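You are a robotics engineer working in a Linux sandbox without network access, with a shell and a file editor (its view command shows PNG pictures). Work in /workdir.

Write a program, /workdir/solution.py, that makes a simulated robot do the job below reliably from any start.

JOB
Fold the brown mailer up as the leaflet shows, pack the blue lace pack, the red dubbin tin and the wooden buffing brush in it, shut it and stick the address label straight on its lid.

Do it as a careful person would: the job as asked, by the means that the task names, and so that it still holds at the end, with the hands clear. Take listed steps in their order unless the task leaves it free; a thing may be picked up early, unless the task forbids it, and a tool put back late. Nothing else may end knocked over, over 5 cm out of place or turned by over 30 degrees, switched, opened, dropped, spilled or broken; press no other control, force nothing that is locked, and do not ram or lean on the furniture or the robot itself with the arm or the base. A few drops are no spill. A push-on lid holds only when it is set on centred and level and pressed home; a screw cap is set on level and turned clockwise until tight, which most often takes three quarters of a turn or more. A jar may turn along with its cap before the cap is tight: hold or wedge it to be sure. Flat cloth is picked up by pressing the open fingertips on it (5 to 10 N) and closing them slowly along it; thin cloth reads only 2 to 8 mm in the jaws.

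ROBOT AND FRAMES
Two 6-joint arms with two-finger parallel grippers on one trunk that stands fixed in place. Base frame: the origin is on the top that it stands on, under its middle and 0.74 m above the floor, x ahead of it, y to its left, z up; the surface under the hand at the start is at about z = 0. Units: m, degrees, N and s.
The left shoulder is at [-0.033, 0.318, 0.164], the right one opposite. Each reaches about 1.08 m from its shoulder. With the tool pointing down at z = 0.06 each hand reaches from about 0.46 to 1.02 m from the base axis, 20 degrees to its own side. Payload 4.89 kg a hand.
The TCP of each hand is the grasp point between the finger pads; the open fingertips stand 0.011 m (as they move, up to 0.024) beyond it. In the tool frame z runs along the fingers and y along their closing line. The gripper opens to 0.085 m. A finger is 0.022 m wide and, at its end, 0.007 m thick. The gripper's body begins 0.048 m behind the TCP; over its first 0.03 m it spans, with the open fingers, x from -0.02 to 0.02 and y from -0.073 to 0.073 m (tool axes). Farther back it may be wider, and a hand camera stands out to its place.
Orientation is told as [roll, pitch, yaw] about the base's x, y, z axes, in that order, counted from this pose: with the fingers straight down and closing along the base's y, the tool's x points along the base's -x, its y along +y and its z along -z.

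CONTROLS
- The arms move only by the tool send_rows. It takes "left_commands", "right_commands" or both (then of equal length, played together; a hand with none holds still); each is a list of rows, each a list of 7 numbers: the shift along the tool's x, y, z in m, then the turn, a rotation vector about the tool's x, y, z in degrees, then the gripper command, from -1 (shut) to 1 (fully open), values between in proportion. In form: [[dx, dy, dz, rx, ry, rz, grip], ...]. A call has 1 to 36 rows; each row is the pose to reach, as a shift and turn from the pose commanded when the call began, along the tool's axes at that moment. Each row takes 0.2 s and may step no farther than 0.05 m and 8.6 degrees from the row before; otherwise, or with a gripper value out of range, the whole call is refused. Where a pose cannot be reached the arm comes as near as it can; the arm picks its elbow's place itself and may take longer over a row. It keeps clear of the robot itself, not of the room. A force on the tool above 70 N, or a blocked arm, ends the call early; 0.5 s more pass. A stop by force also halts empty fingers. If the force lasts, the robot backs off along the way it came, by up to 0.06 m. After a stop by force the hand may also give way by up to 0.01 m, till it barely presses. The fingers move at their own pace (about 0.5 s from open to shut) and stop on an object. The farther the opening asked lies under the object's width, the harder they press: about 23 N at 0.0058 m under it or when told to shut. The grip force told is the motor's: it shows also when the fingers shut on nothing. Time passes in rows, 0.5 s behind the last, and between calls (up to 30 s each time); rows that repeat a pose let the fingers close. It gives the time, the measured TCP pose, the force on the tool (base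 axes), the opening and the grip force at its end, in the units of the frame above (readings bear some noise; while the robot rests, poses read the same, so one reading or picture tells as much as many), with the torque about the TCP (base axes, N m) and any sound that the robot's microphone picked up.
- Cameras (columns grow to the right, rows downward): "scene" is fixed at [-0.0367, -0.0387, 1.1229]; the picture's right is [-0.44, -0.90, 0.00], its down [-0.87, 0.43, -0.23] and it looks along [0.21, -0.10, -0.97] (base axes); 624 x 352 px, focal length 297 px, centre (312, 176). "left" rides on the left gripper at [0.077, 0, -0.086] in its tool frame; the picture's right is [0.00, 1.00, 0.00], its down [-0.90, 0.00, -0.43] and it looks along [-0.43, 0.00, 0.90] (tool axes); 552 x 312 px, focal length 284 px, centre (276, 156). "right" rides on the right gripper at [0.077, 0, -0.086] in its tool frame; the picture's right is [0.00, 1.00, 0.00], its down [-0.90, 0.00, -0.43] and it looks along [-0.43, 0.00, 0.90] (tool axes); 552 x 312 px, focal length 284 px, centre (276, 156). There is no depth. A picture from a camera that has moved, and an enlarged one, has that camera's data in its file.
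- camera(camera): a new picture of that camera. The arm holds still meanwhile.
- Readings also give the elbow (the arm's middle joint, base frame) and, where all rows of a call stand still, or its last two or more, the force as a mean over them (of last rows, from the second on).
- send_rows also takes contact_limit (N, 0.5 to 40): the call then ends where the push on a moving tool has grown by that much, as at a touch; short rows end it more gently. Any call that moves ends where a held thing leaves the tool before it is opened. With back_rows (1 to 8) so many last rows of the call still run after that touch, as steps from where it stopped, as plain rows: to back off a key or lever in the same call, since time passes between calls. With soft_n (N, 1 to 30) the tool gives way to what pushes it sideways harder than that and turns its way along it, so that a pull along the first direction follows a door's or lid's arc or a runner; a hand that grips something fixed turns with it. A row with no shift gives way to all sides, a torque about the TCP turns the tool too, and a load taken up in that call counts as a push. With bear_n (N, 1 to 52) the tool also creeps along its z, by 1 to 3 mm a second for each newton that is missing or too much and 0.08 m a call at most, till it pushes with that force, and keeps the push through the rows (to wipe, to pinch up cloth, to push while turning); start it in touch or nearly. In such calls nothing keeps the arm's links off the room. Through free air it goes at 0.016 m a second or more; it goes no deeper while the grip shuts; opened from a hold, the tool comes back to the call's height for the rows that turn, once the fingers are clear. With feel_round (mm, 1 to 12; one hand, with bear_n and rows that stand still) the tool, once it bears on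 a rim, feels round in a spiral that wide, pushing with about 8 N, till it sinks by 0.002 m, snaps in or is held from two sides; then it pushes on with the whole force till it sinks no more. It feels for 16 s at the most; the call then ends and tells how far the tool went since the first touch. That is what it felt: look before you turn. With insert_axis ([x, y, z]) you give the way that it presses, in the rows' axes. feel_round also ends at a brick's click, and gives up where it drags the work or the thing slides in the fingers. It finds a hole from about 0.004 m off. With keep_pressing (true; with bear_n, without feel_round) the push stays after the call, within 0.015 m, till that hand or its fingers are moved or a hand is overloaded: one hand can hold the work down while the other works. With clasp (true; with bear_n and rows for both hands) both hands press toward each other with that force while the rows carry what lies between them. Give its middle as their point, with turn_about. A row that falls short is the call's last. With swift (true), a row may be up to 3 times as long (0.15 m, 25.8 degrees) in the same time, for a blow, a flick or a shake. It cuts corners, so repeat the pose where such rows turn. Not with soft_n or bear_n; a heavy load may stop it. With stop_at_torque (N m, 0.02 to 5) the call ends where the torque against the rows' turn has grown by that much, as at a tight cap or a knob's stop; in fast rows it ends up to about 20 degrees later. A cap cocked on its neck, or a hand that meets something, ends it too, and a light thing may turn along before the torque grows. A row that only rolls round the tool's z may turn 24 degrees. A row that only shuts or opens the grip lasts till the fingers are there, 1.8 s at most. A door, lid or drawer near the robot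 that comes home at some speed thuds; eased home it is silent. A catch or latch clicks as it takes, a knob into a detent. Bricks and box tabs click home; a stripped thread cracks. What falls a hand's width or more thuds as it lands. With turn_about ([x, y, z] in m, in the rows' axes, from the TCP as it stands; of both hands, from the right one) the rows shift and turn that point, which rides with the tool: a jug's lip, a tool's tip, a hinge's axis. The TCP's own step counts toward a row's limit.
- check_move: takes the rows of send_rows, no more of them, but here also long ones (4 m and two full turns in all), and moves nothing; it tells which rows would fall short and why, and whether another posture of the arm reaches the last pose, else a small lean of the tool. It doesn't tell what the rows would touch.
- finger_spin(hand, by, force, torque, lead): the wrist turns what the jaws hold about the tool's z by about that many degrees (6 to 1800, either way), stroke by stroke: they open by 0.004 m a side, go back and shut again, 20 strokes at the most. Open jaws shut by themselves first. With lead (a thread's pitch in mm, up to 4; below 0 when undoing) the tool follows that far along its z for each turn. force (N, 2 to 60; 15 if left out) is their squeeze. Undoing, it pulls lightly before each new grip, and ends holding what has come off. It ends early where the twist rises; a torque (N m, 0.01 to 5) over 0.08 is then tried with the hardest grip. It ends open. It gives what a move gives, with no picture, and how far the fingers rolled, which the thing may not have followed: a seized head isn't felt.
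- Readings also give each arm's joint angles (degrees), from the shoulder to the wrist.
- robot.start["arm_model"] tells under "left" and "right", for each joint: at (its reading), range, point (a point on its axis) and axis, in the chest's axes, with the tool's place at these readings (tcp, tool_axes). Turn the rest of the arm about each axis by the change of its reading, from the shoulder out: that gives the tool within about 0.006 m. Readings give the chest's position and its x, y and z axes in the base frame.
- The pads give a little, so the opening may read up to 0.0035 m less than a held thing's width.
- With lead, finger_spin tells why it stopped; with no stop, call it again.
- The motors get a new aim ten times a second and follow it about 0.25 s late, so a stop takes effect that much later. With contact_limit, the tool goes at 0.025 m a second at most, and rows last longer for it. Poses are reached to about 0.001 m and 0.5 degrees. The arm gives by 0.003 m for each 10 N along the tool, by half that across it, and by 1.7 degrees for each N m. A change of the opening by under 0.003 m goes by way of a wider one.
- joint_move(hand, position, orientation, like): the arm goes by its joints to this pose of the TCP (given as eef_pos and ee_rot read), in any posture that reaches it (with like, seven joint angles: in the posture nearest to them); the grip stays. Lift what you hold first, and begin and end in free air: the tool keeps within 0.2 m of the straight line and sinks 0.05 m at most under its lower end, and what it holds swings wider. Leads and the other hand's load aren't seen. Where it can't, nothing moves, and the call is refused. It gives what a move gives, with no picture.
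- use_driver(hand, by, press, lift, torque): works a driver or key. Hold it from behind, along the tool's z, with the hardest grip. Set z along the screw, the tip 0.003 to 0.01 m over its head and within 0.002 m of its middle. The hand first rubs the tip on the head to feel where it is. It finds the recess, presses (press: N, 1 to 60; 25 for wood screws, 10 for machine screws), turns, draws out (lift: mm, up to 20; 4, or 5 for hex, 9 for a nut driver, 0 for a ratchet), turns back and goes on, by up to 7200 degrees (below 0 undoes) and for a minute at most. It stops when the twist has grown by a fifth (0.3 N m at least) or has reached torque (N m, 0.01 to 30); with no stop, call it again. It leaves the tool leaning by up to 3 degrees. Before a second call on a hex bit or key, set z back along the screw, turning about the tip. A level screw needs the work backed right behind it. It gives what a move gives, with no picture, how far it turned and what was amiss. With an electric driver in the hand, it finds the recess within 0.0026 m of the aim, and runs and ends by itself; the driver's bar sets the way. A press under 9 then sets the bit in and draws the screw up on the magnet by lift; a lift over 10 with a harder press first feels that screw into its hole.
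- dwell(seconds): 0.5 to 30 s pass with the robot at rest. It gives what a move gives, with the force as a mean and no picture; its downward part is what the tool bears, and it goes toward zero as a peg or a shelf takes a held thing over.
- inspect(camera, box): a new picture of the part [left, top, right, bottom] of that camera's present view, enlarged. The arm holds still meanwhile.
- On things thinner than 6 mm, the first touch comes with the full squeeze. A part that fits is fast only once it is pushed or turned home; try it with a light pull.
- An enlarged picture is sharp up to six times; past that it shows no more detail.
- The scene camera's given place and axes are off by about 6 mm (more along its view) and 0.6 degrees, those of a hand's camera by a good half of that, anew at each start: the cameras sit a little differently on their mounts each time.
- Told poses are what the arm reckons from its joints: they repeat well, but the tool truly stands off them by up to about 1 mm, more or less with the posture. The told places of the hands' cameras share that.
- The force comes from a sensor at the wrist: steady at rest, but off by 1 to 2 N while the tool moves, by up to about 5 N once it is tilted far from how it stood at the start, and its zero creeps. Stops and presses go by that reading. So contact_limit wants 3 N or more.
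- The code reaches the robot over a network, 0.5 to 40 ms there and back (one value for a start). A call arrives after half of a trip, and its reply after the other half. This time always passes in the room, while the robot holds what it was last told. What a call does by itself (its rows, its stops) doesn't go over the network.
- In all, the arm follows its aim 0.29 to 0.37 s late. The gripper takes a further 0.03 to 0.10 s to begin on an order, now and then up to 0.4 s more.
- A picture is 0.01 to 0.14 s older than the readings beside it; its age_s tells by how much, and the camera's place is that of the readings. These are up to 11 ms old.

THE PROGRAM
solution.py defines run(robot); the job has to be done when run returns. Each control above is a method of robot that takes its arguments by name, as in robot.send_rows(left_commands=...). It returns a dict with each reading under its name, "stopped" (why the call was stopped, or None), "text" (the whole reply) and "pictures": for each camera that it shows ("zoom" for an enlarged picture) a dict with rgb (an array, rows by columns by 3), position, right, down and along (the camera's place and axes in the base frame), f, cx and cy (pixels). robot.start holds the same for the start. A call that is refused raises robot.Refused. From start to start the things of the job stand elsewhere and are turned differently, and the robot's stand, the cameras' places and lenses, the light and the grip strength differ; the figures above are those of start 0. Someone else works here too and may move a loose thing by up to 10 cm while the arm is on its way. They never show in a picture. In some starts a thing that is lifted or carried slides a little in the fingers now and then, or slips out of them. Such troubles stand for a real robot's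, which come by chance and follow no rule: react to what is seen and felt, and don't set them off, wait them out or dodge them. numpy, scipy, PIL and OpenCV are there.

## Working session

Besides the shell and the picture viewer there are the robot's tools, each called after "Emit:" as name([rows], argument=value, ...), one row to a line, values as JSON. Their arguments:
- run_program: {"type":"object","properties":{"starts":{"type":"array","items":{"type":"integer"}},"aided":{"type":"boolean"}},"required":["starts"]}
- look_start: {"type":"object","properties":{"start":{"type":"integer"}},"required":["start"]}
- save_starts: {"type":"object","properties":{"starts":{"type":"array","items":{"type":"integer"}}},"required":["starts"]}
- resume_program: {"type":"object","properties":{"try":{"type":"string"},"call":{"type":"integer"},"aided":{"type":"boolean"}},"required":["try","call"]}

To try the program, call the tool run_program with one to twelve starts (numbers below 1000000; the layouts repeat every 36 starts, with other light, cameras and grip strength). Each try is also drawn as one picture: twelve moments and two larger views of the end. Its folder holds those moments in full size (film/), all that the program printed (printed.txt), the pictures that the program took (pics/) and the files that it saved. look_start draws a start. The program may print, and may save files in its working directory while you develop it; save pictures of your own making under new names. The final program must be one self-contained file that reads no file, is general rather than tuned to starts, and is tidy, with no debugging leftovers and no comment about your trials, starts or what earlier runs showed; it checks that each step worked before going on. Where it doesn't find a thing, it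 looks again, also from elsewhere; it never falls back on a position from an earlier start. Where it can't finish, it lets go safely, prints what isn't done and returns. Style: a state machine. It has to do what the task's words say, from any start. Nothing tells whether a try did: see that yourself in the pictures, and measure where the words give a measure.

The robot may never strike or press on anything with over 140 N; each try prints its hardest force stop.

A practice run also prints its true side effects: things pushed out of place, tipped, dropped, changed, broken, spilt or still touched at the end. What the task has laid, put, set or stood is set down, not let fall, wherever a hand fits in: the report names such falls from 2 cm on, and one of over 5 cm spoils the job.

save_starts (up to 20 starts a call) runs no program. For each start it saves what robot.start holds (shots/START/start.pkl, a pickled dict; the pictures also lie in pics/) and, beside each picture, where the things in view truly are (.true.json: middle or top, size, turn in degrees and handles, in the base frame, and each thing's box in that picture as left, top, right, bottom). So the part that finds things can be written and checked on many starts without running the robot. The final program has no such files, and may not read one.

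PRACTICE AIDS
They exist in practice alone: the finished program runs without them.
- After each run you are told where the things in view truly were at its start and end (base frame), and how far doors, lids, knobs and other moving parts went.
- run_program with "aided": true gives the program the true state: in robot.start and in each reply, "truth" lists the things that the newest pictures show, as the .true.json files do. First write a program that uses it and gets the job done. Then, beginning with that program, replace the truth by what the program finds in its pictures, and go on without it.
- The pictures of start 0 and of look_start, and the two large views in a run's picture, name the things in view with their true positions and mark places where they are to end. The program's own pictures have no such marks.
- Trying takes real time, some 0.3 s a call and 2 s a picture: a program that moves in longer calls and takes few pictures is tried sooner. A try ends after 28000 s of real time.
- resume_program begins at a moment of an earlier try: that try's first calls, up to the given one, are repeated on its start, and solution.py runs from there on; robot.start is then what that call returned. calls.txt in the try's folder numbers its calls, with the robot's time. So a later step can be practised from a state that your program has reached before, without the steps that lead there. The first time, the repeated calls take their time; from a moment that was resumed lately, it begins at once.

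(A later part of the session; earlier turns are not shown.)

```bash
cd /workdir; cat src/e_rig.py; cat src/a_geom.py
```

```text
# --------------------------------------------------------------------------
# Moving the hands
# --------------------------------------------------------------------------

GIVE = 0.3  # mm that the arm yields for each newton along the tool


def command(start, T, gap):
    return [float(value) for value in (*(inv(start) @ T)[:3, 3] / 1000, *turn_between(start, T), 2 * gap / OPEN - 1)]


def is_slight(shortfall):
    short = re.search(r"short by ([\d.]+) m and ([\d.]+)", shortfall)
    return bool(short) and float(short[1]) < 0.011 and float(short[2]) < 5


class Rig:
    """The robot, moved through keys (pose, finger gap) in the base frame."""

    def __init__(self, robot, room):
        self.robot, self.room, self.reading = robot, room, robot.start
        self.aim = {hand: self.at(hand) for hand in HANDS}
        self.gap = {hand: min(self.opening(hand), OPEN) for hand in HANDS}
        self.loads = {}  # hand: (balls in the tool's frame, their radius) for what it carries
        self.heard = ""

    def at(self, hand):
        axes = Rotation.from_euler("xyz", self.reading[f"{hand}_ee_rot"], degrees=True).as_matrix() @ DOWN
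        return pose(1000 * np.array(self.reading[f"{hand}_eef_pos"]), axes)

    def opening(self, hand):
        return 1000 * self.reading[f"{hand}_finger_gap"]

    def force(self, hand):
        return np.array(self.reading[f"{hand}_contact_force"])

    def angles(self, hand):
        return joints(hand, self.aim[hand], 12)

    def balls(self, hand):
        return arm_shape(hand, self.angles(hand), self.gap[hand])[1]

    def send(self, rows, **options):
        """Plays rows {hand: keys}. Returns whether an asked-for touch ended them."""
        while any(rows.values()):
            count = min(np.argmax([norm(turn_between(self.aim[hand], T)) > 165 for T, _ in keys[:36]] + [True])
                        for hand, keys in rows.items())
            commands = {f"{hand}_commands": self.commands(hand, keys[:count]) for hand, keys in rows.items()}
            self.reading = self.robot.send_rows(**commands, **options)
            self.heard += self.reading.get("heard", "")
            stopped = self.reading["stopped"] or next(
                (text for name, text in self.reading.items() if "out of reach" in name), None)
            if stopped:
                return self.go_on(stopped, rows, count, options)
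            rows = {hand: keys[count:] for hand, keys in rows.items()}
        return False

    def go_on(self, stopped, rows, count, options):
        """Deals with a call that ended early. Card that springs off the fingers ends one, and
        so does a row that falls a little short: after these the rows go on."""
        idle = {hand: [(self.aim[hand], self.gap[hand])] for hand in HANDS if hand not in rows}
        self.aim.update({hand: self.at(hand) for hand in (HANDS if self.reading["stopped"] else rows)})
        if "as was asked" in stopped:
            return True
        sprung = "left the tool" in stopped
        if sprung and any(hand in self.loads for hand in rows):
            raise Trouble("what the hand held has slipped out")
        if not sprung and not is_slight(stopped):
            raise (Cramped if "short by" in stopped else Trouble)(f"the arm stopped: {stopped}")
        if any(norm(keys[0][0][:3, 3] - self.aim[hand][:3, 3]) > 2 for hand, keys in idle.items()):
            self.move(idle, 60)
        done = int(re.search(r"\d+|$", stopped)[0] or count) - sprung
        rest = {hand: keys[done:] for hand, keys in rows.items()}
        self.gap.update({hand: keys[0][1] for hand, keys in rest.items() if keys})
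        return self.move(rest, 245, **options)

    def commands(self, hand, keys):
        start, rows = self.aim[hand], []
        for T, gap in keys:
            if abs(gap - self.gap[hand]) > 3.2 or gap == 0:
                self.gap[hand] = gap
            rows.append(command(start, T, self.gap[hand]))
            self.aim[hand] = T
        return rows

    def rehearse(self, hand, keys):
        """Asks the robot whether it would take a hand through these keys."""
        keys = thinned(keys)
        rows = [command(self.aim[hand], *keys[k]) for k in np.linspace(0, len(keys) - 1, min(len(keys), 36), dtype=int)]
        for name, text in self.robot.check_move(**{f"{hand}_commands": rows}).items():
            if "fall short" in name and not is_slight(text):
                raise Cramped(f"the arm would stop: {text}")

    def move(self, ways, speed=100.0, settle=0, **options):
        """Moves the hands together through their keys {hand: keys}, at up to speed mm/s."""
        rows = {hand: [(self.aim[hand], self.gap[hand])] for hand in ways}
        for keys in zip(*ways.values()):
            pairs = [(rows[hand][-1], end) for hand, end in zip(ways, keys)]
            need = max(max(norm(B[:3, 3] - A[:3, 3]) / (0.2 * speed), norm(turn_between(A, B)) / 8.2)
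                       for (A, _), (B, _) in pairs)
            count = max(1, int(np.ceil(need - 1e-6)))
            for hand, ((A, a), (B, b)) in zip(ways, pairs):
                rows[hand] += [(blend(A, B, u), a + u * (b - a)) for u in np.arange(1, count + 1) / count]
        return self.send({hand: keys[1:] + keys[-1:] * settle for hand, keys in rows.items()}, **options)

    def nudge(self, hand, shift, speed=30.0, **options):
        return self.move({hand: [(shifted(self.aim[hand], shift), self.gap[hand])]}, speed, **options)

    def fingers(self, hand, gap):
        self.move({hand: [(self.aim[hand], gap)]}, settle=1)

    def dwell(self, seconds):
        self.reading = self.robot.dwell(seconds=seconds)

    def routes(self, moves, berth):
        """The routes for moves (hand, joint angles, gap) made one after the other, or None."""
        boxes = self.room.card()
        arms = {hand: (self.angles(hand), self.gap[hand]) for hand in HANDS}
        legs = []
        for hand, q, gap in moves:
            other = arm_shape(OTHER[hand], *arms[OTHER[hand]])[1]
            if arms_gap(arm_shape(hand, q, gap)[1], other) < -5:
                return None
            legs.append((hand, arms[hand][0], q, max(gap, arms[hand][1]), other))
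            arms[hand] = q, gap
        routes = []
        for hand, start, end, gap, other in legs:
            load = self.loads.get(hand)
            routes.append(find_route(lambda q: self.room.travel_gap(hand, q, gap, other, boxes, load), start, end, berth))
            if routes[-1] is None:
                return None
        return routes

    def follow(self, hand, route, gap):
        poses = arm_shape(hand, route, gap)[0]
        kept = [0]
        for k in range(1, len(poses) - 1):
            A, B = poses[kept[-1]], poses[k + 1]
            if norm(B[:3, 3] - A[:3, 3]) > 96 or norm(turn_between(A, B)) > 16.4 or \
                    np.abs(route[k + 1] - route[kept[-1]])[:5].max() > 14:
                kept.append(k)
        if np.ptp(route, axis=0).max() > 0.01 or gap != self.gap[hand]:
            self.move({hand: [(poses[k], gap) for k in kept[1:] + [-1]]}, 240)

    def rests(self, hand, balls):
        """Postures in which an arm keeps clear of the other one's balls, the nearest first."""
        now = self.angles(hand)
        postures = np.vstack([now, RESTS + now * (0, 0, 0, 0, 0, 1)])
        boxes = self.room.card()
        clear = self.room.travel_gap(hand, postures[:, None], self.gap[hand], balls, boxes).min(1)
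        clear[0] = clear[0] if self.aim[hand][2, 3] > 300 else -np.inf
        cost = cramp(clear, 0) + np.abs(postures - now).max(1)
        return [(hand, postures[k], self.gap[hand]) for k in np.argsort(cost) if np.isfinite(cost[k])]

    def travel(self, strokes, alone=False):
        if not self.try_travel(strokes, alone):
            raise Cramped("the arms find no clear way")

    def try_travel(self, strokes, alone=False):
        """Takes hands through free air to the first of their keys {hand: keys}.
        Unless one is to move alone, a hand without keys gets out of their way."""
        goals = {hand: (hand, joints(hand, keys[0][0], 4), keys[0][1]) for hand, keys in strokes.items()}
        if np.isnan([q for _, q, _ in goals.values()]).any():
            return False
        orders = list(itertools.permutations(goals.values())) if alone or len(goals) == 2 else []
        for hand in () if alone else goals:
            last = [goals[OTHER[hand]]] if len(goals) == 2 else []
            for rest in self.rests(OTHER[hand], key_balls(hand, strokes[hand]))[:4]:
                orders.append([rest, goals[hand], *last])
                orders += [[aside, rest, goals[hand], *last] for aside in self.rests(hand, arm_shape(*rest)[1][None])[:1]]
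        for berth, moves in itertools.product((22, 11, 5), orders):
            routes = self.routes(moves, berth)
            if routes:
                for (hand, _, gap), route in zip(moves, routes):
                    self.follow(hand, route, gap)
                return True
        return False

    def press(self, hand, on, force):
        """Presses the fingertips down with about this force on what is expected at the key `on`."""
        free = self.force(hand)[2]
        self.move({hand: [(shifted(on[0], -GIVE * force * Z), on[1])]}, 30, settle=1)
        for _ in range(3):
            missing = force - (self.force(hand)[2] - free)
            if abs(missing) < 1.5 + 0.15 * force:
                return
            self.nudge(hand, -GIVE * missing * Z, settle=1)
        raise Trouble("the fingers do not bear where they should")

    def feel(self, hand, on):
        """How much higher than at the key `on` the fingertips meet what is under them."""
        self.press(hand, on, 5)
        return self.at(hand)[2, 3] - on[0][2, 3]

    def back_off(self, hand, wider):
        """Opens a hand that may be touching something, and draws it back and up as far as there is room."""
        def clearance(T, boxes):
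            gap = self.room.travel_gap(hand, joints(hand, T, 2), self.gap[hand], self.balls(OTHER[hand]), boxes)
            return np.nan_to_num(gap, nan=-np.inf)

        self.aim[hand] = self.at(hand)
        if clearance(self.aim[hand], self.room.card()) < 8:
            self.fingers(hand, min(self.opening(hand) + wider, OPEN))
        for _ in range(6):
            here, back = self.aim[hand], -self.aim[hand][:3, 2]
            ways = [shifted(here, shift) for shift in (30 * back + 4 * Z, 20 * back + 20 * Z, 30 * Z)]
            ways = [T for T in ways if clearance(T, []) > min(clearance(here, []), 0) - 2]
            if ways and clearance(here, self.room.card()) < 8:
                self.move({hand: [(ways[0], self.gap[hand])]}, 60)
"""Fold the mailer, pack the three goods, shut it and stick the label on.

Lengths are in mm and angles in degrees, except in the calls to the robot.
The mailer's frame has its origin under the middle of its floor, x to its
right and y toward its lid.
"""
import copy
import functools
import itertools
import re

import cv2
import numpy as np
from scipy import ndimage, sparse
from scipy.optimize import least_squares
from scipy.sparse.csgraph import dijkstra
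from scipy.spatial.transform import Rotation


class Trouble(Exception):
    """A step did not go as it should."""


class Moved(Trouble):
    """A thing is not where it was when the step was planned."""


class Cramped(Trouble):
    """The arms have too little room for what was planned."""


class Lost(Trouble):
    """A thing is not found anywhere."""


# --------------------------------------------------------------------------
# Poses
# --------------------------------------------------------------------------

X, Y, Z = np.eye(3)
DOWN = np.diag([-1.0, 1.0, -1.0])
FLIP_X = np.diag([-1.0, 1.0, 1.0, 1.0])
FLIP_Y = np.diag([1.0, -1.0, 1.0, 1.0])


def sin(degrees):
    return np.sin(np.radians(degrees))


def cos(degrees):
    return np.cos(np.radians(degrees))


def atan2(y, x):
    return np.degrees(np.arctan2(y, x))


def wrap(degrees, period=360.0):
    return (degrees + period / 2) % period - period / 2


def norm(v):
    return np.sqrt(np.einsum("...i,...i", v, v))


def heading(degrees):
    return np.array([cos(degrees), sin(degrees), 0.0])


def rot(axis, degrees):
    """Rotation matrices about one unit axis."""
    x, y, z = axis
    cross = np.array([(0, -z, y), (z, 0, -x), (-y, x, 0)], float)
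    angle = np.asarray(degrees, float)[..., None, None]
    return np.eye(3) + sin(angle) * cross + (1 - cos(angle)) * (cross @ cross)


def pose(place=(0, 0, 0), axes=np.eye(3)):
    T = np.zeros(np.broadcast_shapes(np.shape(place)[:-1], np.shape(axes)[:-2]) + (4, 4))
    T[..., :3, :3], T[..., :3, 3], T[..., 3, 3] = axes, place, 1
    return T


def lying(x, y, yaw, z=0.0):
    """The pose of something level."""
    return pose(np.stack(np.broadcast_arrays(x, y, z), -1), rot(Z, yaw))


def spot_of(T):
    """x, y and yaw of something level."""
    return np.stack([T[..., 0, 3], T[..., 1, 3], atan2(T[..., 1, 0], T[..., 0, 0])], -1)


def hinge(point, axis, degrees):
    """A turn about an axis through a point."""
    R = rot(axis, degrees)
    return pose(point - R @ np.asarray(point, float), R)


inv = np.linalg.inv


def apply(T, points):
    points = np.asarray(points, float)
    if points.ndim == 1:
        return T[..., :3, :3] @ points + T[..., :3, 3]
    return points @ np.swapaxes(T[..., :3, :3], -1, -2) + T[..., None, :3, 3]


def shifted(T, shift):
    return pose(shift) @ T


def turn_between(A, B):
    return Rotation.from_matrix(A[:3, :3].T @ B[:3, :3]).as_rotvec(degrees=True)


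def blend(A, B, share):
    turn = Rotation.from_rotvec(share * turn_between(A, B), degrees=True).as_matrix()
    return pose(A[:3, 3] + share * (B[:3, 3] - A[:3, 3]), A[:3, :3] @ turn)


# --------------------------------------------------------------------------
# The arms
# --------------------------------------------------------------------------

HANDS = ("left", "right")
OTHER = {"left": "right", "right": "left"}
OPEN = 85.0
SHOULDER = np.array([60.0, -420.0, 164.0])  # the left arm mirrors the right one
UPPER_ARM, FOREARM, WRIST_ASIDE, WRIST, HAND = 425.0, 392.0, 134.0, 100.0, 242.0
JOINT_RANGE = np.array([[-165, 165], [-60, 108], [18, 160], [-60, 200], [18, 162], [-171, 171]], float)

# The arm as a chain of balls (radius, place), from its foot to its fingertips.
ARM = ([(66, dict(shoulder=1, up=d)) for d in (-120, -50, 15)]
       + [(60, dict(shoulder=1, aside=d)) for d in (80, 155)]
       + [(52, dict(shoulder=1, aside=138, upper=d)) for d in (75, 145, 215, 285, 355)]
       + [(57, dict(elbow=1, aside=d)) for d in (140, 80, 15)]
       + [(42, dict(elbow=1, fore=d)) for d in (60, 115, 170, 225, 280, 335)]
       + [(42, dict(wrist=1, aside=d)) for d in (-147, -100, -50)]
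       + [(42, dict(wrist=1, ahead=d)) for d in (-8, 45)]
       + [(r, dict(tcp=1, x=x, z=z)) for r, x, z in
          ((42, 0, -262), (42, 0, -235), (41, 0, -205), (40, 0, -175), (40, 0, -140), (39, 0, -105), (34, 0, -72),
           (20, 81, -94), (13, 55, -110), (24, -42, -93))]
       + [ball for s in (1, -1) for ball in
          ((21, dict(tcp=1, y=43 * s, pad=0.24 * s, z=-66)), (22, dict(tcp=1, y=30 * s, pad=0.56 * s, z=-35)),
           (16, dict(tcp=1, y=8 * s, pad=s, tip=1, z=-32)), (12, dict(tcp=1, y=3 * s, pad=s, tip=1, z=-11)))])
ARM_RADII = np.float32([radius for radius, _ in ARM])
WARY_RADII = ARM_RADII + np.repeat(np.float32([36, 10, 22, 36, 24, 8, 22, 8, 3, 0]), (1, 2, 7, 1, 2, 6, 1, 1, 5, 16))
TRUNK, FOREARM_BALLS = slice(0, 10), slice(13, 20)
MOVING, LINKS, WRIST_ON, GRIPPER = slice(3, None), slice(3, 28), slice(19, None), slice(28, None)


def finger_length(gap):
    """How far the fingertips stand beyond the TCP at this opening."""
    return 24.2 - 57 * (0.996 - np.sqrt(1 - (np.asarray(gap) / 114 - 0.0906) ** 2))


def tool(tip, camera, lean=0.0, toward=0.0, gap=0.0):
    """The TCP pose with the fingertips at tip, the camera on the side of the
    heading `camera`, and the hand leaning toward the heading `toward`."""
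    axes = rot(heading(toward + 90), lean) @ rot(Z, camera - 180) @ DOWN
    return pose(np.asarray(tip, float) - finger_length(gap) * axes[:, 2], axes)


def joints(hand, T, slack=0.0):
    """Joint angles for TCP poses; NaN where they are out of range by more than the slack."""
    if hand == "left":
        T = FLIP_Y @ T @ FLIP_Y
    wrist = T[..., :3, 3] - HAND * T[..., :3, 2] - SHOULDER
    with np.errstate(invalid="ignore"):
        out = np.sqrt(wrist[..., 0] ** 2 + wrist[..., 1] ** 2 - WRIST_ASIDE ** 2)
        q1 = wrap(atan2(wrist[..., 1], wrist[..., 0]) - atan2(WRIST_ASIDE, out))
        axes = rot(Z, -q1) @ T[..., :3, :3]
        q5 = np.degrees(np.arccos(-axes[..., 1, 2]))
        pitch = atan2(-axes[..., 0, 2], -axes[..., 2, 2])
        r, h = out - WRIST * cos(pitch), wrist[..., 2] + WRIST * sin(pitch)
        q3 = np.degrees(np.arccos((r * r + h * h - UPPER_ARM ** 2 - FOREARM ** 2) / (2 * UPPER_ARM * FOREARM)))
        q2 = atan2(r, h) - atan2(FOREARM * sin(q3), UPPER_ARM + FOREARM * cos(q3))
        roll = np.swapaxes(rot(Y, pitch) @ rot(X, q5 - 90) @ DOWN, -1, -2) @ axes
        q = np.stack([q1, q2, q3, wrap(q2 + q3 - pitch - 100) + 100, q5, atan2(roll[..., 1, 0], roll[..., 0, 0])], -1)
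        within = ((q > JOINT_RANGE[:, 0] - slack) & (q < JOINT_RANGE[:, 1] + slack)).all(-1) & (out > 70 - 5 * slack)
    return np.where(within[..., None], q, np.nan)


def arm_shape(hand, q, gap):
    """The TCP poses and the middles of the arm's balls at these joint angles."""
    swing = rot(Z, q[..., 0])
    aside = swing @ Y
    upper, fore = swing @ rot(Y, q[..., 1]) @ Z, swing @ rot(Y, q[..., 1] + q[..., 2]) @ Z
    pitched = swing @ rot(Y, q[..., 1] + q[..., 2] - q[..., 3])
    ahead = pitched @ X
    axes = pitched @ rot(X, q[..., 4] - 90) @ DOWN @ rot(Z, q[..., 5])
    elbow = SHOULDER + UPPER_ARM * upper + 7 * aside
    wrist = elbow + FOREARM * fore + 127 * aside
    tcp = wrist + WRIST * ahead + HAND * axes[..., 2]
    half, tip = np.asarray(gap)[..., None] / 2, finger_length(gap)[..., None]
    x, y, z = np.moveaxis(axes, -1, 0)
    parts = dict(shoulder=SHOULDER, elbow=elbow, wrist=wrist, tcp=tcp, up=Z, aside=aside, upper=upper, fore=fore,
                 ahead=ahead, x=x, y=y, z=z, pad=half * y, tip=tip * z)
    weights = np.float32([[place.get(name, 0) for name in parts] for _, place in ARM])
    T, balls = pose(tcp, axes), weights @ np.stack(np.broadcast_arrays(*parts.values()), -2, dtype=np.float32)
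    if hand == "left":
        T, balls = FLIP_Y @ T @ FLIP_Y, balls * np.float32([1, -1, 1])
    return T, balls


def ball_gap(a, a_radii, b, b_radii):
    """The least distance between two sets of balls."""
    gaps = a @ np.swapaxes(-2 * b, -1, -2)
    gaps += np.einsum("...i,...i", a, a)[..., :, None] + 1
    gaps += np.einsum("...i,...i", b, b)[..., None, :]
    np.sqrt(gaps, out=gaps)
    gaps -= np.float32(a_radii[:, None] + b_radii)
    return gaps.min((-1, -2))


def arms_gap(a, b):
    """How far two arms are from where the robot would stop them; it keeps more berth than they need."""
    return ball_gap(a, WARY_RADII, b, WARY_RADII)


def own_gap(balls):
    """How far an arm is from where the robot would stop it short of itself."""
    return np.minimum(*(ball_gap(balls[..., a, :], WARY_RADII[a], balls[..., b, :], WARY_RADII[b])
                        for a, b in ((TRUNK, WRIST_ON), (FOREARM_BALLS, GRIPPER))))


def key_balls(hand, keys):
    return arm_shape(hand, joints(hand, np.array([T for T, _ in keys]), 8), np.array([gap for _, gap in keys]))[1]


RESTS = np.array([(swing, -21, 106, 85, 90, 0) for swing in range(-140, 101, 30)], float)
FAR_OFF = np.full((len(ARM), 3), 3000, np.float32)
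SWUNG_AWAY = {hand: arm_shape(hand, RESTS[0], OPEN)[1] for hand in HANDS}
```

```bash
cd /workdir; cat src/d_plan.py
```

```text
# --------------------------------------------------------------------------
# Planning
# --------------------------------------------------------------------------

TIGHT, ROOMY = 6.0, 30.0  # the least clearance taken, and one beyond which more is no better
MAST = [Box(np.eye(4), (-48, -48, 0), (48, 48, 70)), Box(np.eye(4), (-95, -32, 65), (85, 32, 118)),
        Box(pose((0, 0, 100), rot(Y, -9.6)), (-44, -22, 0), (22, 22, 1000))]
CEILING = 690.0  # the arms stay under any shelf over the table
FOOT_RADIUS, SHOULDER_SWEEP = 70.0, 225.0

# The feeder's frame is under the middle of its label, and the leaflet's under the middle of its lower edge.
BOARD_TOP, FEEDER_TOP, LEAFLET_FACE = 9.0, 75.3, pose(axes=rot(X, 60.5))
BLOCKS = {
    "leaflet": Box(LEAFLET_FACE, (-210, -80, -170), (210, 305, 0)),
    "board": Box(np.eye(4), (-70, -135, 0), (70, 135, 29)),
    "feeder": Box(np.eye(4), (-60, -16, 0), (60, 95, FEEDER_TOP)),
    "label": Box(np.eye(4), (-50, -47, -7), (50, 46, 1)),
    **{name: Box(np.eye(4), (-x / 2, -y / 2, 0), (x / 2, y / 2, z)) for name, (x, y, z) in GOODS.items()},
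}


def inside(bounds, points):
    """How far points are inside the lowest and highest x and y."""
    x, y = points[..., 0], points[..., 1]
    (x0, y0), (x1, y1) = np.float32(bounds)
    return np.minimum(np.minimum(x - x0, x1 - x), np.minimum(y - y0, y1 - y))


class Room:
    """What is known of the things on the table."""

    def __init__(self):
        self.mailer = None
        self.folds, self.angles = {}, {}  # what the steps so far have done, and the creases' angles as last seen
        self.frames, self.blocks = {}, {}  # of the other things, by name
        self.table = np.zeros((2, 2))  # its lowest and highest x and y
        self.walls = np.zeros((2, 2))  # the same for the space that the arms may use
        self.tight = TIGHT  # it grows where the robot won't go as near as that
        self.headroom = 0.0  # the hands keep above this while the table is not known

    def put(self, name, spot):
        """Notes where a thing is."""
        if name == "mailer":
            self.mailer = lying(*spot[:3])
            return
        self.frames[name] = lying(*spot, self.level_at(spot) if name in GOODS else FEEDER_TOP * (name == "label"))
        self.blocks[name] = BLOCKS[name].moved(self.frames[name])
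        if name == "feeder":
            self.put("label", spot)

    def level_at(self, spot):
        """The height of what a loose thing lies on here: the mailer's floor, the board or the table."""
        for frame, half, level in ((self.mailer, (95, 59), CARD), (self.frames["board"], (70, 135), BOARD_TOP)):
            if (np.abs(apply(inv(frame), (*spot[:2], 0))[:2]) < half).all():
                return level
        return 0.0

    def card(self):
        shape = {**self.folds, **{name: angle for name, angle in self.angles.items()
                                  if abs(angle - self.folds.get(name, 0)) > 12}}
        return [] if self.mailer is None else mailer_boxes(self.mailer, [self.folds, shape])

    def arm_gap(self, balls, ignore=()):
        """An arm's distance from itself, the walls, the table and all that stands on it but the mailer."""
        boxes = MAST + [box for name, box in self.blocks.items() if name not in ignore]
        gaps = np.minimum(box_distance(boxes, balls), inside(self.walls, balls))
        heights = balls[..., LINKS, 2]
        gaps[..., LINKS] = np.minimum(gaps[..., LINKS], np.minimum(heights, CEILING - heights))
        if self.headroom:
            gaps[..., WRIST_ON] = np.minimum(gaps[..., WRIST_ON], balls[..., WRIST_ON, 2] - self.headroom)
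        return np.nan_to_num(np.minimum(own_gap(balls), (gaps - ARM_RADII)[..., MOVING].min(-1)), nan=-np.inf)

    def travel_gap(self, hand, q, gap, other, boxes, load=None):
        """The clearance of an arm on its way, with a load (balls in the tool's frame, radius)."""
        T, balls = arm_shape(hand, q, gap)
        moving, radii = balls[..., MOVING, :], ARM_RADII[MOVING]
        clear = np.minimum(self.arm_gap(balls), arms_gap(balls, other))
        clear = np.minimum(clear, np.minimum(box_gap(boxes, moving, radii), (moving[..., 2] - radii).min(-1)))
        if load is not None:
            held, radii = np.float32(apply(T, load[0])), np.full(len(load[0]), load[1])
            boxes = boxes + MAST + list(self.blocks.values())
            for each in (box_gap(boxes, held, radii), ball_gap(held, radii, other, ARM_RADII),
                         ball_gap(held, radii, balls[..., :19, :], ARM_RADII[:19]), (held[..., 2] - radii).min(-1),
                         inside(self.table, held).min(-1)):
                clear = np.minimum(clear, each)
        return clear

    def on_table(self, frames, points, margin):
        return (inside(self.table, apply(frames, points)) > margin).all(-1)

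    def mailer_gap(self, frames, rim):
        """For the mailer at each of these frames: its clearance, and how much of
        it lies flat in the slit under the robot's feet."""
        points = np.float32(apply(frames, rim))
        feet = np.minimum(np.hypot(points[..., 0] - SHOULDER[0], np.abs(points[..., 1]) + SHOULDER[1]) - FOOT_RADIUS,
                          box_distance(MAST, points))
        gap = np.minimum(box_distance(self.blocks.values(), points), inside(self.walls, points)).min(-1)
        raised = rim[:, 2] > 2 * CARD
        if raised.any():
            gap = np.minimum(gap, feet[..., raised].min(-1))
        steady = self.on_table(frames, rim.mean(0)[None], 45) & self.on_table(frames, np.zeros((1, 3)), 15)
        return np.where(steady, gap, -np.inf), (feet <= 5).mean(-1)


def swings_freely(hand, frames, rim):
    """Whether an arm's shoulder can swing past the mailer, at each of these frames."""
    tall = apply(frames, rim[rim[:, 2] > 95])[..., :2]
    return (norm(tall - SWUNG_AWAY[hand][0, :2]) > SHOULDER_SWEEP).all(-1)


def stroke_balls(room, hand, frames, keys, boxes=(), ignore=(), slack=0.0):
    """An arm's balls along keys, given in each of these frames, and its least clearance.
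    The blocks `boxes`, given in the same frame as the keys, count for all but the gripper."""
    balls = np.zeros((len(frames), len(keys), len(ARM), 3), np.float32)
    clear = np.full(len(frames), -np.inf)
    if not len(frames):
        return balls, clear
    q = joints(hand, frames[:, None] @ np.array([T for T, _ in keys]), slack)
    reached = np.isfinite(q).all((1, 2)) & (np.abs(np.diff(q, axis=1)) < 100).all((1, 2))
    if reached.any():
        balls[reached] = shape = arm_shape(hand, q[reached], np.array([gap for _, gap in keys]))[1]
        local = apply(np.float32(inv(frames[reached]))[:, None], shape[..., LINKS, :])
        clear[reached] = np.minimum(room.arm_gap(shape, ignore), box_gap(boxes, local, ARM_RADII[LINKS])).min(1)
    return balls, clear


def thinned(keys):
    """The keys that differ enough from the one before to be worth checking."""
    kept = keys[:1]
    for T, gap in keys[1:]:
        if norm(apply(T, [(0, 0, 0), (80, 0, -HAND)]) - apply(kept[-1][0], [(0, 0, 0), (80, 0, -HAND)])).max() > 35:
            kept.append((T, gap))
    return kept + keys[-1:]


def cramp(clear, least):
    """The cost of a small clearance, in mm of dragging."""
    return np.where(clear >= least, np.interp(clear, (0, 18, ROOMY), (600, 144, 0)), np.inf)


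class Way:
    """A step with the hands chosen for it and their strokes."""

    def __init__(self, step, hand, work, helps):
        self.step, self.hand, self.helper, self.work, self.helps = step, hand, OTHER[hand], work, helps
        self.legs, self.begun, self.taken = work.legs, False, None  # taken: the legs by which the hand got its load


def rate_work(room, step, hand, work, frames, least):
    """The working arm's balls and its clearance, for the mailer at each frame."""
    balls, clear = stroke_balls(room, hand, frames, thinned(work.keys()), step.before)
    fits = np.flatnonzero(clear >= least)
    clear[fits[np.isnan(joints(hand, frames[fits, None] @ np.array([T for T, _ in work.keys()]))).any((1, 2))]] = -np.inf
    for (leg, k), boxes in step.moments.items():
        fits = clear >= least
        clear[fits] = np.minimum(clear[fits], stroke_balls(room, hand, frames[fits], [work.legs[leg][k]], boxes)[1])
    fits = clear >= least
    if work.fetch:
        fetching = stroke_balls(room, hand, np.eye(4)[None], work.fetch.keys())[0]
        local = apply(inv(frames[fits])[:, None], fetching[..., WRIST_ON, :])
        clear[fits] = np.minimum(clear[fits], box_gap(step.before, local, ARM_RADII[WRIST_ON]).min(1))
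    if not step.helps:
        clear[fits] = np.minimum(clear[fits], arms_gap(balls[fits], SWUNG_AWAY[OTHER[hand]]).min(1))
    return balls, clear


def rate_step(room, steps, frames, least, limit=np.inf):
    """For the mailer at each frame: the cost of the best way among these steps, and that way."""
    best, ways = np.zeros(len(frames)) + limit, [None] * len(frames)
    for step in steps:
        gaps, buried = zip(*(room.mailer_gap(frames, rim) for rim in step.rims))
        place_cost = step.cost + cramp(np.min(gaps, 0), least) / 2 + 1500 * np.max(buried, 0)
        for hand in HANDS:
            place_cost[~swings_freely(hand, frames, step.rims[-1])] += 100 if step.helps else np.inf
        for hand in HANDS:
            works = [work for work in step.work if hand in work.hands]
            index = np.flatnonzero((place_cost < best) & bool(works))
            floor, holds = place_cost[index], {}
            for job, (strokes, during) in step.helps.items():
                holds[job] = [stroke_balls(room, OTHER[hand], frames[index], thinned(stroke.keys()[:-2]),
                                           step.before if during else step.boxes) for stroke in strokes]
                for stroke, (_, clear) in zip(strokes, holds[job]):
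                    clear[~room.on_table(frames[index], stroke.bears, 20)] = -np.inf
                floor = floor + cramp(np.max([clear for _, clear in holds[job]], 0), least)
            for work in works:
                rows = np.flatnonzero((floor + work.cost < best[index]) & room.on_table(frames[index], work.bears, 8))
                if not len(rows):
                    continue
                balls, clear = rate_work(room, step, hand, work, frames[index[rows]], least)
                cost, picks = place_cost[index[rows]] + work.cost + cramp(clear, least), {}
                for job, (strokes, during) in step.helps.items():
                    alive = np.flatnonzero(cost < best[index[rows]])
                    near = stroke_balls(room, hand, frames[index[rows[alive]]], thinned(work.keys(during)))[0] \
                        if during else balls[alive]
                    costs = np.full((len(strokes), len(rows)), np.inf)
                    for k, (held, clear) in enumerate(holds[job]):
                        held, clear = held[rows[alive]], clear[rows[alive]]
                        fits = cramp(clear, least) + strokes[k].cost < costs[:, alive].min(0)
                        for working, moment in ((near, -1), (near if during else near[:, [0, -1]], 0)):
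                            clear[fits] = np.minimum(clear[fits], arms_gap(working[fits], held[fits, moment, None]).min(1))
                            fits &= clear >= least
                        costs[k, alive[fits]] = cramp(clear[fits], least) + strokes[k].cost
                    cost, picks[job] = cost + costs.min(0), [strokes[k] for k in costs.argmin(0)]
                for k in np.flatnonzero(cost < best[index[rows]]):
                    best[index[rows[k]]] = cost[k]
                    ways[index[rows[k]]] = Way(step, hand, work, {job: picks[job][k] for job in picks})
    return np.where([way is None for way in ways], np.inf, best), ways


def rate_fetch(room, hand, stroke, ignore):
    """The cost of a stroke, given in the base frame, on a thing that stays where it is."""
    balls, clear = stroke_balls(room, hand, np.eye(4)[None], stroke.keys(), ignore=ignore)
    return float(cramp(min(clear[0], arms_gap(balls, SWUNG_AWAY[OTHER[hand]]).min()), TIGHT)) + stroke.cost


def folding_steps(room, folds):
    """The steps that may come next on the way from the blank to the open box."""
    if "front wall" not in folds:
        return front_wall_steps(folds)
    if "back wall" not in folds:
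        return lid_lifting_steps(folds)
    if folds["back wall"] < 60:
        return back_wall_steps(folds)
    return [step for side in SIDES if f"{side} inner wall" not in folds for step in side_steps(folds, side)]


def packing_steps(room, folds):
    """The step that packs the next of the goods."""
    for name in GOODS:
        if name not in folds:
            picks = [stroke.changed(room.frames[name]) for stroke in goods_picks(name)]
            fetches = [min(((pick, hand, rate_fetch(room, hand, pick, ("board", name))) for pick in picks),
                           key=lambda fetch: fetch[2]) for hand in HANDS]
            return [Step("pack", folds, [goods_placing(name).after(*fetch) for fetch in fetches], {END: {name: True}})]
    return []


def label_steps(room, folds):
    """The label may be taken by either free corner, and read from the front or else from the back."""
    steps = []
    for s in (1, -1):
        options = []
        for hand, aside, camera, bend in itertools.product(HANDS, (0, 30, -25, 60), (90, -90), (12, 35)):
            peel = label_peel(aside, camera, bend).on_side(s).changed(room.frames["label"])
            options.append((rate_fetch(room, hand, peel, ("label", "feeder")), hand, peel, aside, camera))
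        for turn in (0, 180):
            goal = lying(*LABEL_AT[:2], turn, LABEL_AT[2])
            lays = [label_lay(aside, camera).on_side(s).changed(goal).after(peel, hand, cost)
                    for cost, hand, peel, aside, camera in sorted(options, key=lambda option: option[0])[:6]]
            steps.append(Step("label", folds, lays, {END: {"label": True}}, 4 * turn,
                              hold=(label_holds(s, goal), ("free", "leave"))))
    return steps


def closing_steps(room, folds):
    """The steps that may come next on the way from the packed box to the labelled parcel."""
    wings = [step for side in SIDES if f"{side} lid wing" not in folds for step in wing_steps(folds, side)]
    if wings or "lid" not in folds:
        return wings or shutting_steps(folds)
    if "label" not in folds:
        return label_steps(room, folds)
    return [] if "smoothing" in folds else smoothing_steps(folds)


def in_parts(function, frames, size=1500):
    return np.concatenate([function(frames[k:k + size]) for k in range(0, len(frames), size)], -1)


CELL = np.array([20.0, 20.0, 12.0])  # of the grid of the mailer's places and turns
NEW_GRIP = 120.0


def grip_fits(room, hand, stroke, frames, rim, boxes, berth=12):
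    """Whether a hand can keep its hold on the mailer at each of these frames.
    Close to the arm's own foot, fingertips that press while they move would jam."""
    balls, clear = stroke_balls(room, hand, frames, stroke.legs["come"][-1:], boxes, slack=(12 - berth) / 2)
    fits = (clear > berth) & room.on_table(frames, stroke.bears, 25 + berth) & swings_freely(OTHER[hand], frames, rim)
    if stroke.only_presses():
        fits &= norm(apply(frames, stroke.bears[0])[:, :2] - SWUNG_AWAY[hand][0, :2]) > 430
    fits[fits] = arms_gap(balls[fits], SWUNG_AWAY[OTHER[hand]]).min(1) > berth
    return fits


def toll(gap, buried):
    """How many times a stretch of the mailer's way counts where it is tight."""
    return 1 + 6 * buried + np.clip(ROOMY - gap, 0, ROOMY) / 5


class DragMap:
    """The spots of a grid, and what it costs to drag the mailer there by its front wall.
    It sets out from any of the spots `sources`, each at its own cost."""

    def __init__(self, room, folds, sources, costs):
        self.grips = list(itertools.product(HANDS, drag_grips(folds)))
        boxes, rim, here = standing_boxes([folds]), mailer_rim(folds), sources[costs.argmin()]
        low = np.minimum(sources[:, :2].min(0), (100, -450)) - 60
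        high = np.maximum(sources[:, :2].max(0), (room.table[1, 0] - 80, 450)) + 60
        first = np.append(np.floor((low - here[:2]) / CELL[:2]), 0).astype(int)
        shape = (*np.ceil((high - low) / CELL[:2]).astype(int) + 1, round(360 / CELL[2]))
        cells = np.indices(shape).reshape(3, -1).T
        self.spots, count = here + (cells + first) * CELL, len(cells)
        number = np.full(np.add(shape, (1, 1, 0)), -1)
        number[tuple(cells.T)] = np.arange(count)

        def numbers(places):
            return number[tuple((places.astype(int) % number.shape).T)]

        starts = numbers(np.round((sources - here) / CELL) - first)
        gap, buried = in_parts(lambda frames: np.array(room.mailer_gap(frames, rim)), lying(*self.spots.T))
        free = gap >= np.clip(gap[starts].min() - 1, 0, TIGHT + 4)
        free[starts] = True

        # Layer 0 of the graph is the mailer let go of. Each grip has a layer above it; then come the sources.
        self.first_source = (len(self.grips) + 1) * count
        entries = self.first_source + np.arange(len(starts))
        root = entries[-1] + 1
        edges = [(np.full(len(starts), root), entries, costs + 1), (entries, starts, np.ones(len(starts)))]
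        for layer, grip in enumerate(self.grips, 1):
            fits = free.copy()
            fits[free] = in_parts(lambda frames: grip_fits(room, *grip, frames, rim, boxes), lying(*self.spots[free].T))
            cell, fee = np.flatnonzero(fits), np.full(fits.sum(), NEW_GRIP / 2)
            edges += [(cell, layer * count + cell, fee), (layer * count + cell, cell, fee)]
            sliding = grip[1].only_presses()
            for move in filter(any, itertools.product((-1, 0, 1), (-1, 0, 1), (0,) if sliding else (-1, 0, 1))):
                beside = numbers(cells[cell] + move)
                a, b = (each[fits[beside] & (beside >= 0)] for each in (cell, beside))
                length = norm(move * CELL * (0.5, 0.5, 1.25)) * toll(gap[b], buried[b]) * (1 + sliding)
                edges.append((layer * count + a, layer * count + b, length))
        a, b, length = map(np.concatenate, zip(*edges))
        cost, self.before = dijkstra(sparse.csr_matrix((length, (a, b)), (root + 1,) * 2), True, root, True)
        self.cost = cost[:count]

    def way_to(self, goal):
        """The source that a spot is reached from, and the first haul (hand, stroke, frames) or None."""
        nodes = [goal]
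        while nodes[0] < self.first_source:
            nodes.insert(0, self.before[nodes[0]])
        layers, cells = np.divmod(nodes[2:], len(self.spots))
        haul = None
        if layers.any():
            spots = self.spots[cells[:layers.argmin()]]
            spots[:, 2] = np.unwrap(spots[:, 2], period=360)
            spots[1:-1] = (spots[:-2] + 2 * spots[1:-1] + spots[2:]) / 4
            hand, stroke = self.grips[layers[0] - 1]
            haul = hand, stroke, lying(*spots[:9 if stroke.only_presses() else None].T)
        return nodes[0] - self.first_source, haul


class ShoveTree:
    """The same for the flat blank and the shut box, which have no wall to take hold of:
    the spots that a few shoves in a row take them to. Later shoves are given more room."""

    def __init__(self, room, folds, sources, costs):
        self.room, self.boxes, self.rim = room, standing_boxes([folds]), mailer_rim(folds)
        self.spots, self.cost, self.ways = sources, costs, [(k, None) for k in range(len(costs))]
        options = list(itertools.product(HANDS, shoves(folds)))
        newest = np.argsort(costs)[:200]
        for berth in (12, 18, 20, 20, 20, 20, 20)[:3 if folds else None]:
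            spots, costs, ways = [self.spots], [self.cost], list(self.ways)
            for hand, (stroke, motions) in options:
                for rows, frames, cost in self.outcomes(hand, stroke, motions, newest, berth):
                    spots.append(spot_of(frames[:, -1]))
                    costs.append(cost)
                    ways += [(self.ways[row][0], self.ways[row][1] or (hand, stroke, way)) for row, way in zip(rows, frames)]
            spots, costs = np.vstack(spots), np.concatenate(costs)
            order = np.argsort(costs)
            kept = order[np.unique(np.round(spots[order] / CELL), axis=0, return_index=True)[1]]
            newest = np.flatnonzero(kept >= len(self.ways))
            newest = np.random.default_rng(0).permutation(newest)[:250]
            self.spots, self.cost, self.ways = spots[kept], costs[kept], [ways[k] for k in kept]

    def outcomes(self, hand, stroke, motions, rows, berth):
        """For each length of a shove: the rows that it can set out from, the mailer's frames and the costs."""
        def fits(frames):
            return grip_fits(self.room, hand, stroke, frames, self.rim, self.boxes, berth)

        rows = rows[fits(lying(*self.spots[rows].T))]
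        frames = (lying(*self.spots[rows].T)[:, None, None] @ motions).reshape(-1, *motions.shape[1:])
        least = np.clip(self.room.mailer_gap(frames[:, 0], self.rim)[0] - 1, 0, berth)
        rows = np.repeat(rows, len(motions))
        cost = self.cost[rows] + NEW_GRIP * (1 + stroke.only_presses() / 2)
        for k in range(1, motions.shape[1]):
            gap, buried = self.room.mailer_gap(frames[:, k], self.rim)
            cost, alive = cost + 12 * toll(gap, buried), (gap >= least) & fits(frames[:, k])
            rows, frames, least, cost = rows[alive], frames[alive], least[alive], cost[alive]
            if not len(rows):
                return
            yield rows, frames[:, :k + 1], cost

    def way_to(self, goal):
        return self.ways[goal]


def hauls(room, folds, sources=None, costs=np.zeros(1)):
    kind = DragMap if "front wall" in folds and "lid" not in folds else ShoveTree
    return kind(room, folds, spot_of(room.mailer)[None] if sources is None else sources, costs)


def rate_spots(room, steps, spots, fares, slack=0.0, best=np.inf):
    """The cost of getting to each spot and doing one of the steps there, and the ways.
    Spots that cost more than the best one by over `slack` are left out."""
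    costs, ways = np.full(len(fares), np.inf), np.empty(len(fares), object)
    order = np.argsort(fares)
    for k in range(0, len(order), 500):
        rows = order[k:k + 500][fares[order[k:k + 500]] < best + slack]
        if not len(rows):
            break
        costs[rows], ways[rows] = rate_step(room, steps, lying(*spots[rows].T), room.tight + 4, best + slack - fares[rows])
        costs[rows] += fares[rows]
        best = min(best, costs[rows].min())
    return costs, ways


def spot_distance(a, b):
    return norm(wrap(a - b, np.array([1e9, 1e9, 360])) * (1, 1, 2.5))


def plan_ahead(room, next_steps, folds, slack, *sources):
    """Finds places for all the steps of a stage, so that none leads into a dead end.
    Returns the source set out from and a list of (a step's result, its spot), or None."""
    groups = [list(group) for _, group in itertools.groupby(next_steps(room, folds), lambda step: step.result)]
    if not groups:
        return sources[1].argmin(), []
    reach, options = hauls(room, folds, *sources), []
    for steps in groups:
        best = min((costs.min() for costs, _ in options), default=np.inf)
        options.append((rate_spots(room, steps, reach.spots, reach.cost, slack, best)[0], steps[0].result))
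    for costs, result in sorted(options, key=lambda option: option[0].min()):
        rows = np.flatnonzero(np.isfinite(costs))
        found = len(rows) and plan_ahead(room, next_steps, {**folds, **result}, slack, reach.spots[rows], costs[rows])
        if found:
            row = rows[found[0]]
            return reach.way_to(row)[0], [(result, reach.spots[row])] + found[1]
    return None


def plan_step(room, steps, content, aim=None):
    """Returns the next haul toward where one of the steps can be done, near the spot `aim`, or
    else the way to do it here. The mailer stays where it is if that costs under `content`."""
    def detour(spots):
        return 0 if aim is None else 10 * np.maximum(spot_distance(spots, aim) - 20, 0)

    (best,), (way,) = rate_step(room, steps, room.mailer[None], room.tight)
    best += detour(spot_of(room.mailer))
    if best >= content:
        reach = hauls(room, room.folds)
        costs = rate_spots(room, steps, reach.spots, reach.cost + detour(reach.spots), best=best)[0]
        if costs.min() < best - 10:
            return reach.way_to(costs.argmin())[1], None
    if way is None:
        raise Trouble("there is no room for the hands")
    return None, way


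def joint_line(a, b):
    return np.linspace(a, b, int((np.abs(b - a) / (2, 2, 2, 4, 4, 7)).max()) + 2)


def find_route(gap_at, start, goal, berth):
    """Joint angles from start to goal that keep clear, or None. Two trees are grown toward each other."""
    ends = np.array([start, goal])
    end_gaps = gap_at(ends)
    scale = np.array([1, 1, 1, 0.6, 0.6, 0.25])

    def clear_part(a, b):
        line = joint_line(a, b)
        wanted = np.minimum((end_gaps - 2 + berth / 44 * norm((line[:, None] - ends) * scale)).min(1), berth)
        return line[:np.argmin(np.append(gap_at(line) >= wanted, False))]

    def joined(a, b):
        return len(clear_part(a, b)) == len(joint_line(a, b))

    def grow(tree, target):
        branch = min(tree, key=lambda each: norm((each[-1] - target) * scale))
        part = clear_part(branch[-1], target)
        if len(part) > 1:
            tree.append(branch + [part[-1]])
        return len(part) > 1

    chance = np.random.default_rng(0)
    trees = [[start]], [[goal]]
    for attempt in range(250):
        if joined(trees[0][-1][-1], trees[1][-1][-1]):
            break
        spread = min(10 + attempt / 2, 50) * chance.normal(size=6)
        target = np.clip(start + chance.uniform() * (goal - start) + spread - (0, 10, 5, 0, 0, 0), *JOINT_RANGE.T)
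        if grow(trees[attempt % 2], target):
            grow(trees[1 - attempt % 2], trees[attempt % 2][-1][-1])
    else:
        return None
    corners = trees[0][-1] + trees[1][-1][::-1]
    route = np.vstack([joint_line(a, b) for a, b in zip(corners, corners[1:])])
    for _ in range(60 * (len(corners) > 2)):
        i, j = np.sort(chance.integers(len(route), size=2))
        if joined(route[i], route[j]):
            route = np.vstack([route[:i], joint_line(route[i], route[j]), route[j + 1:]])
    return route
```

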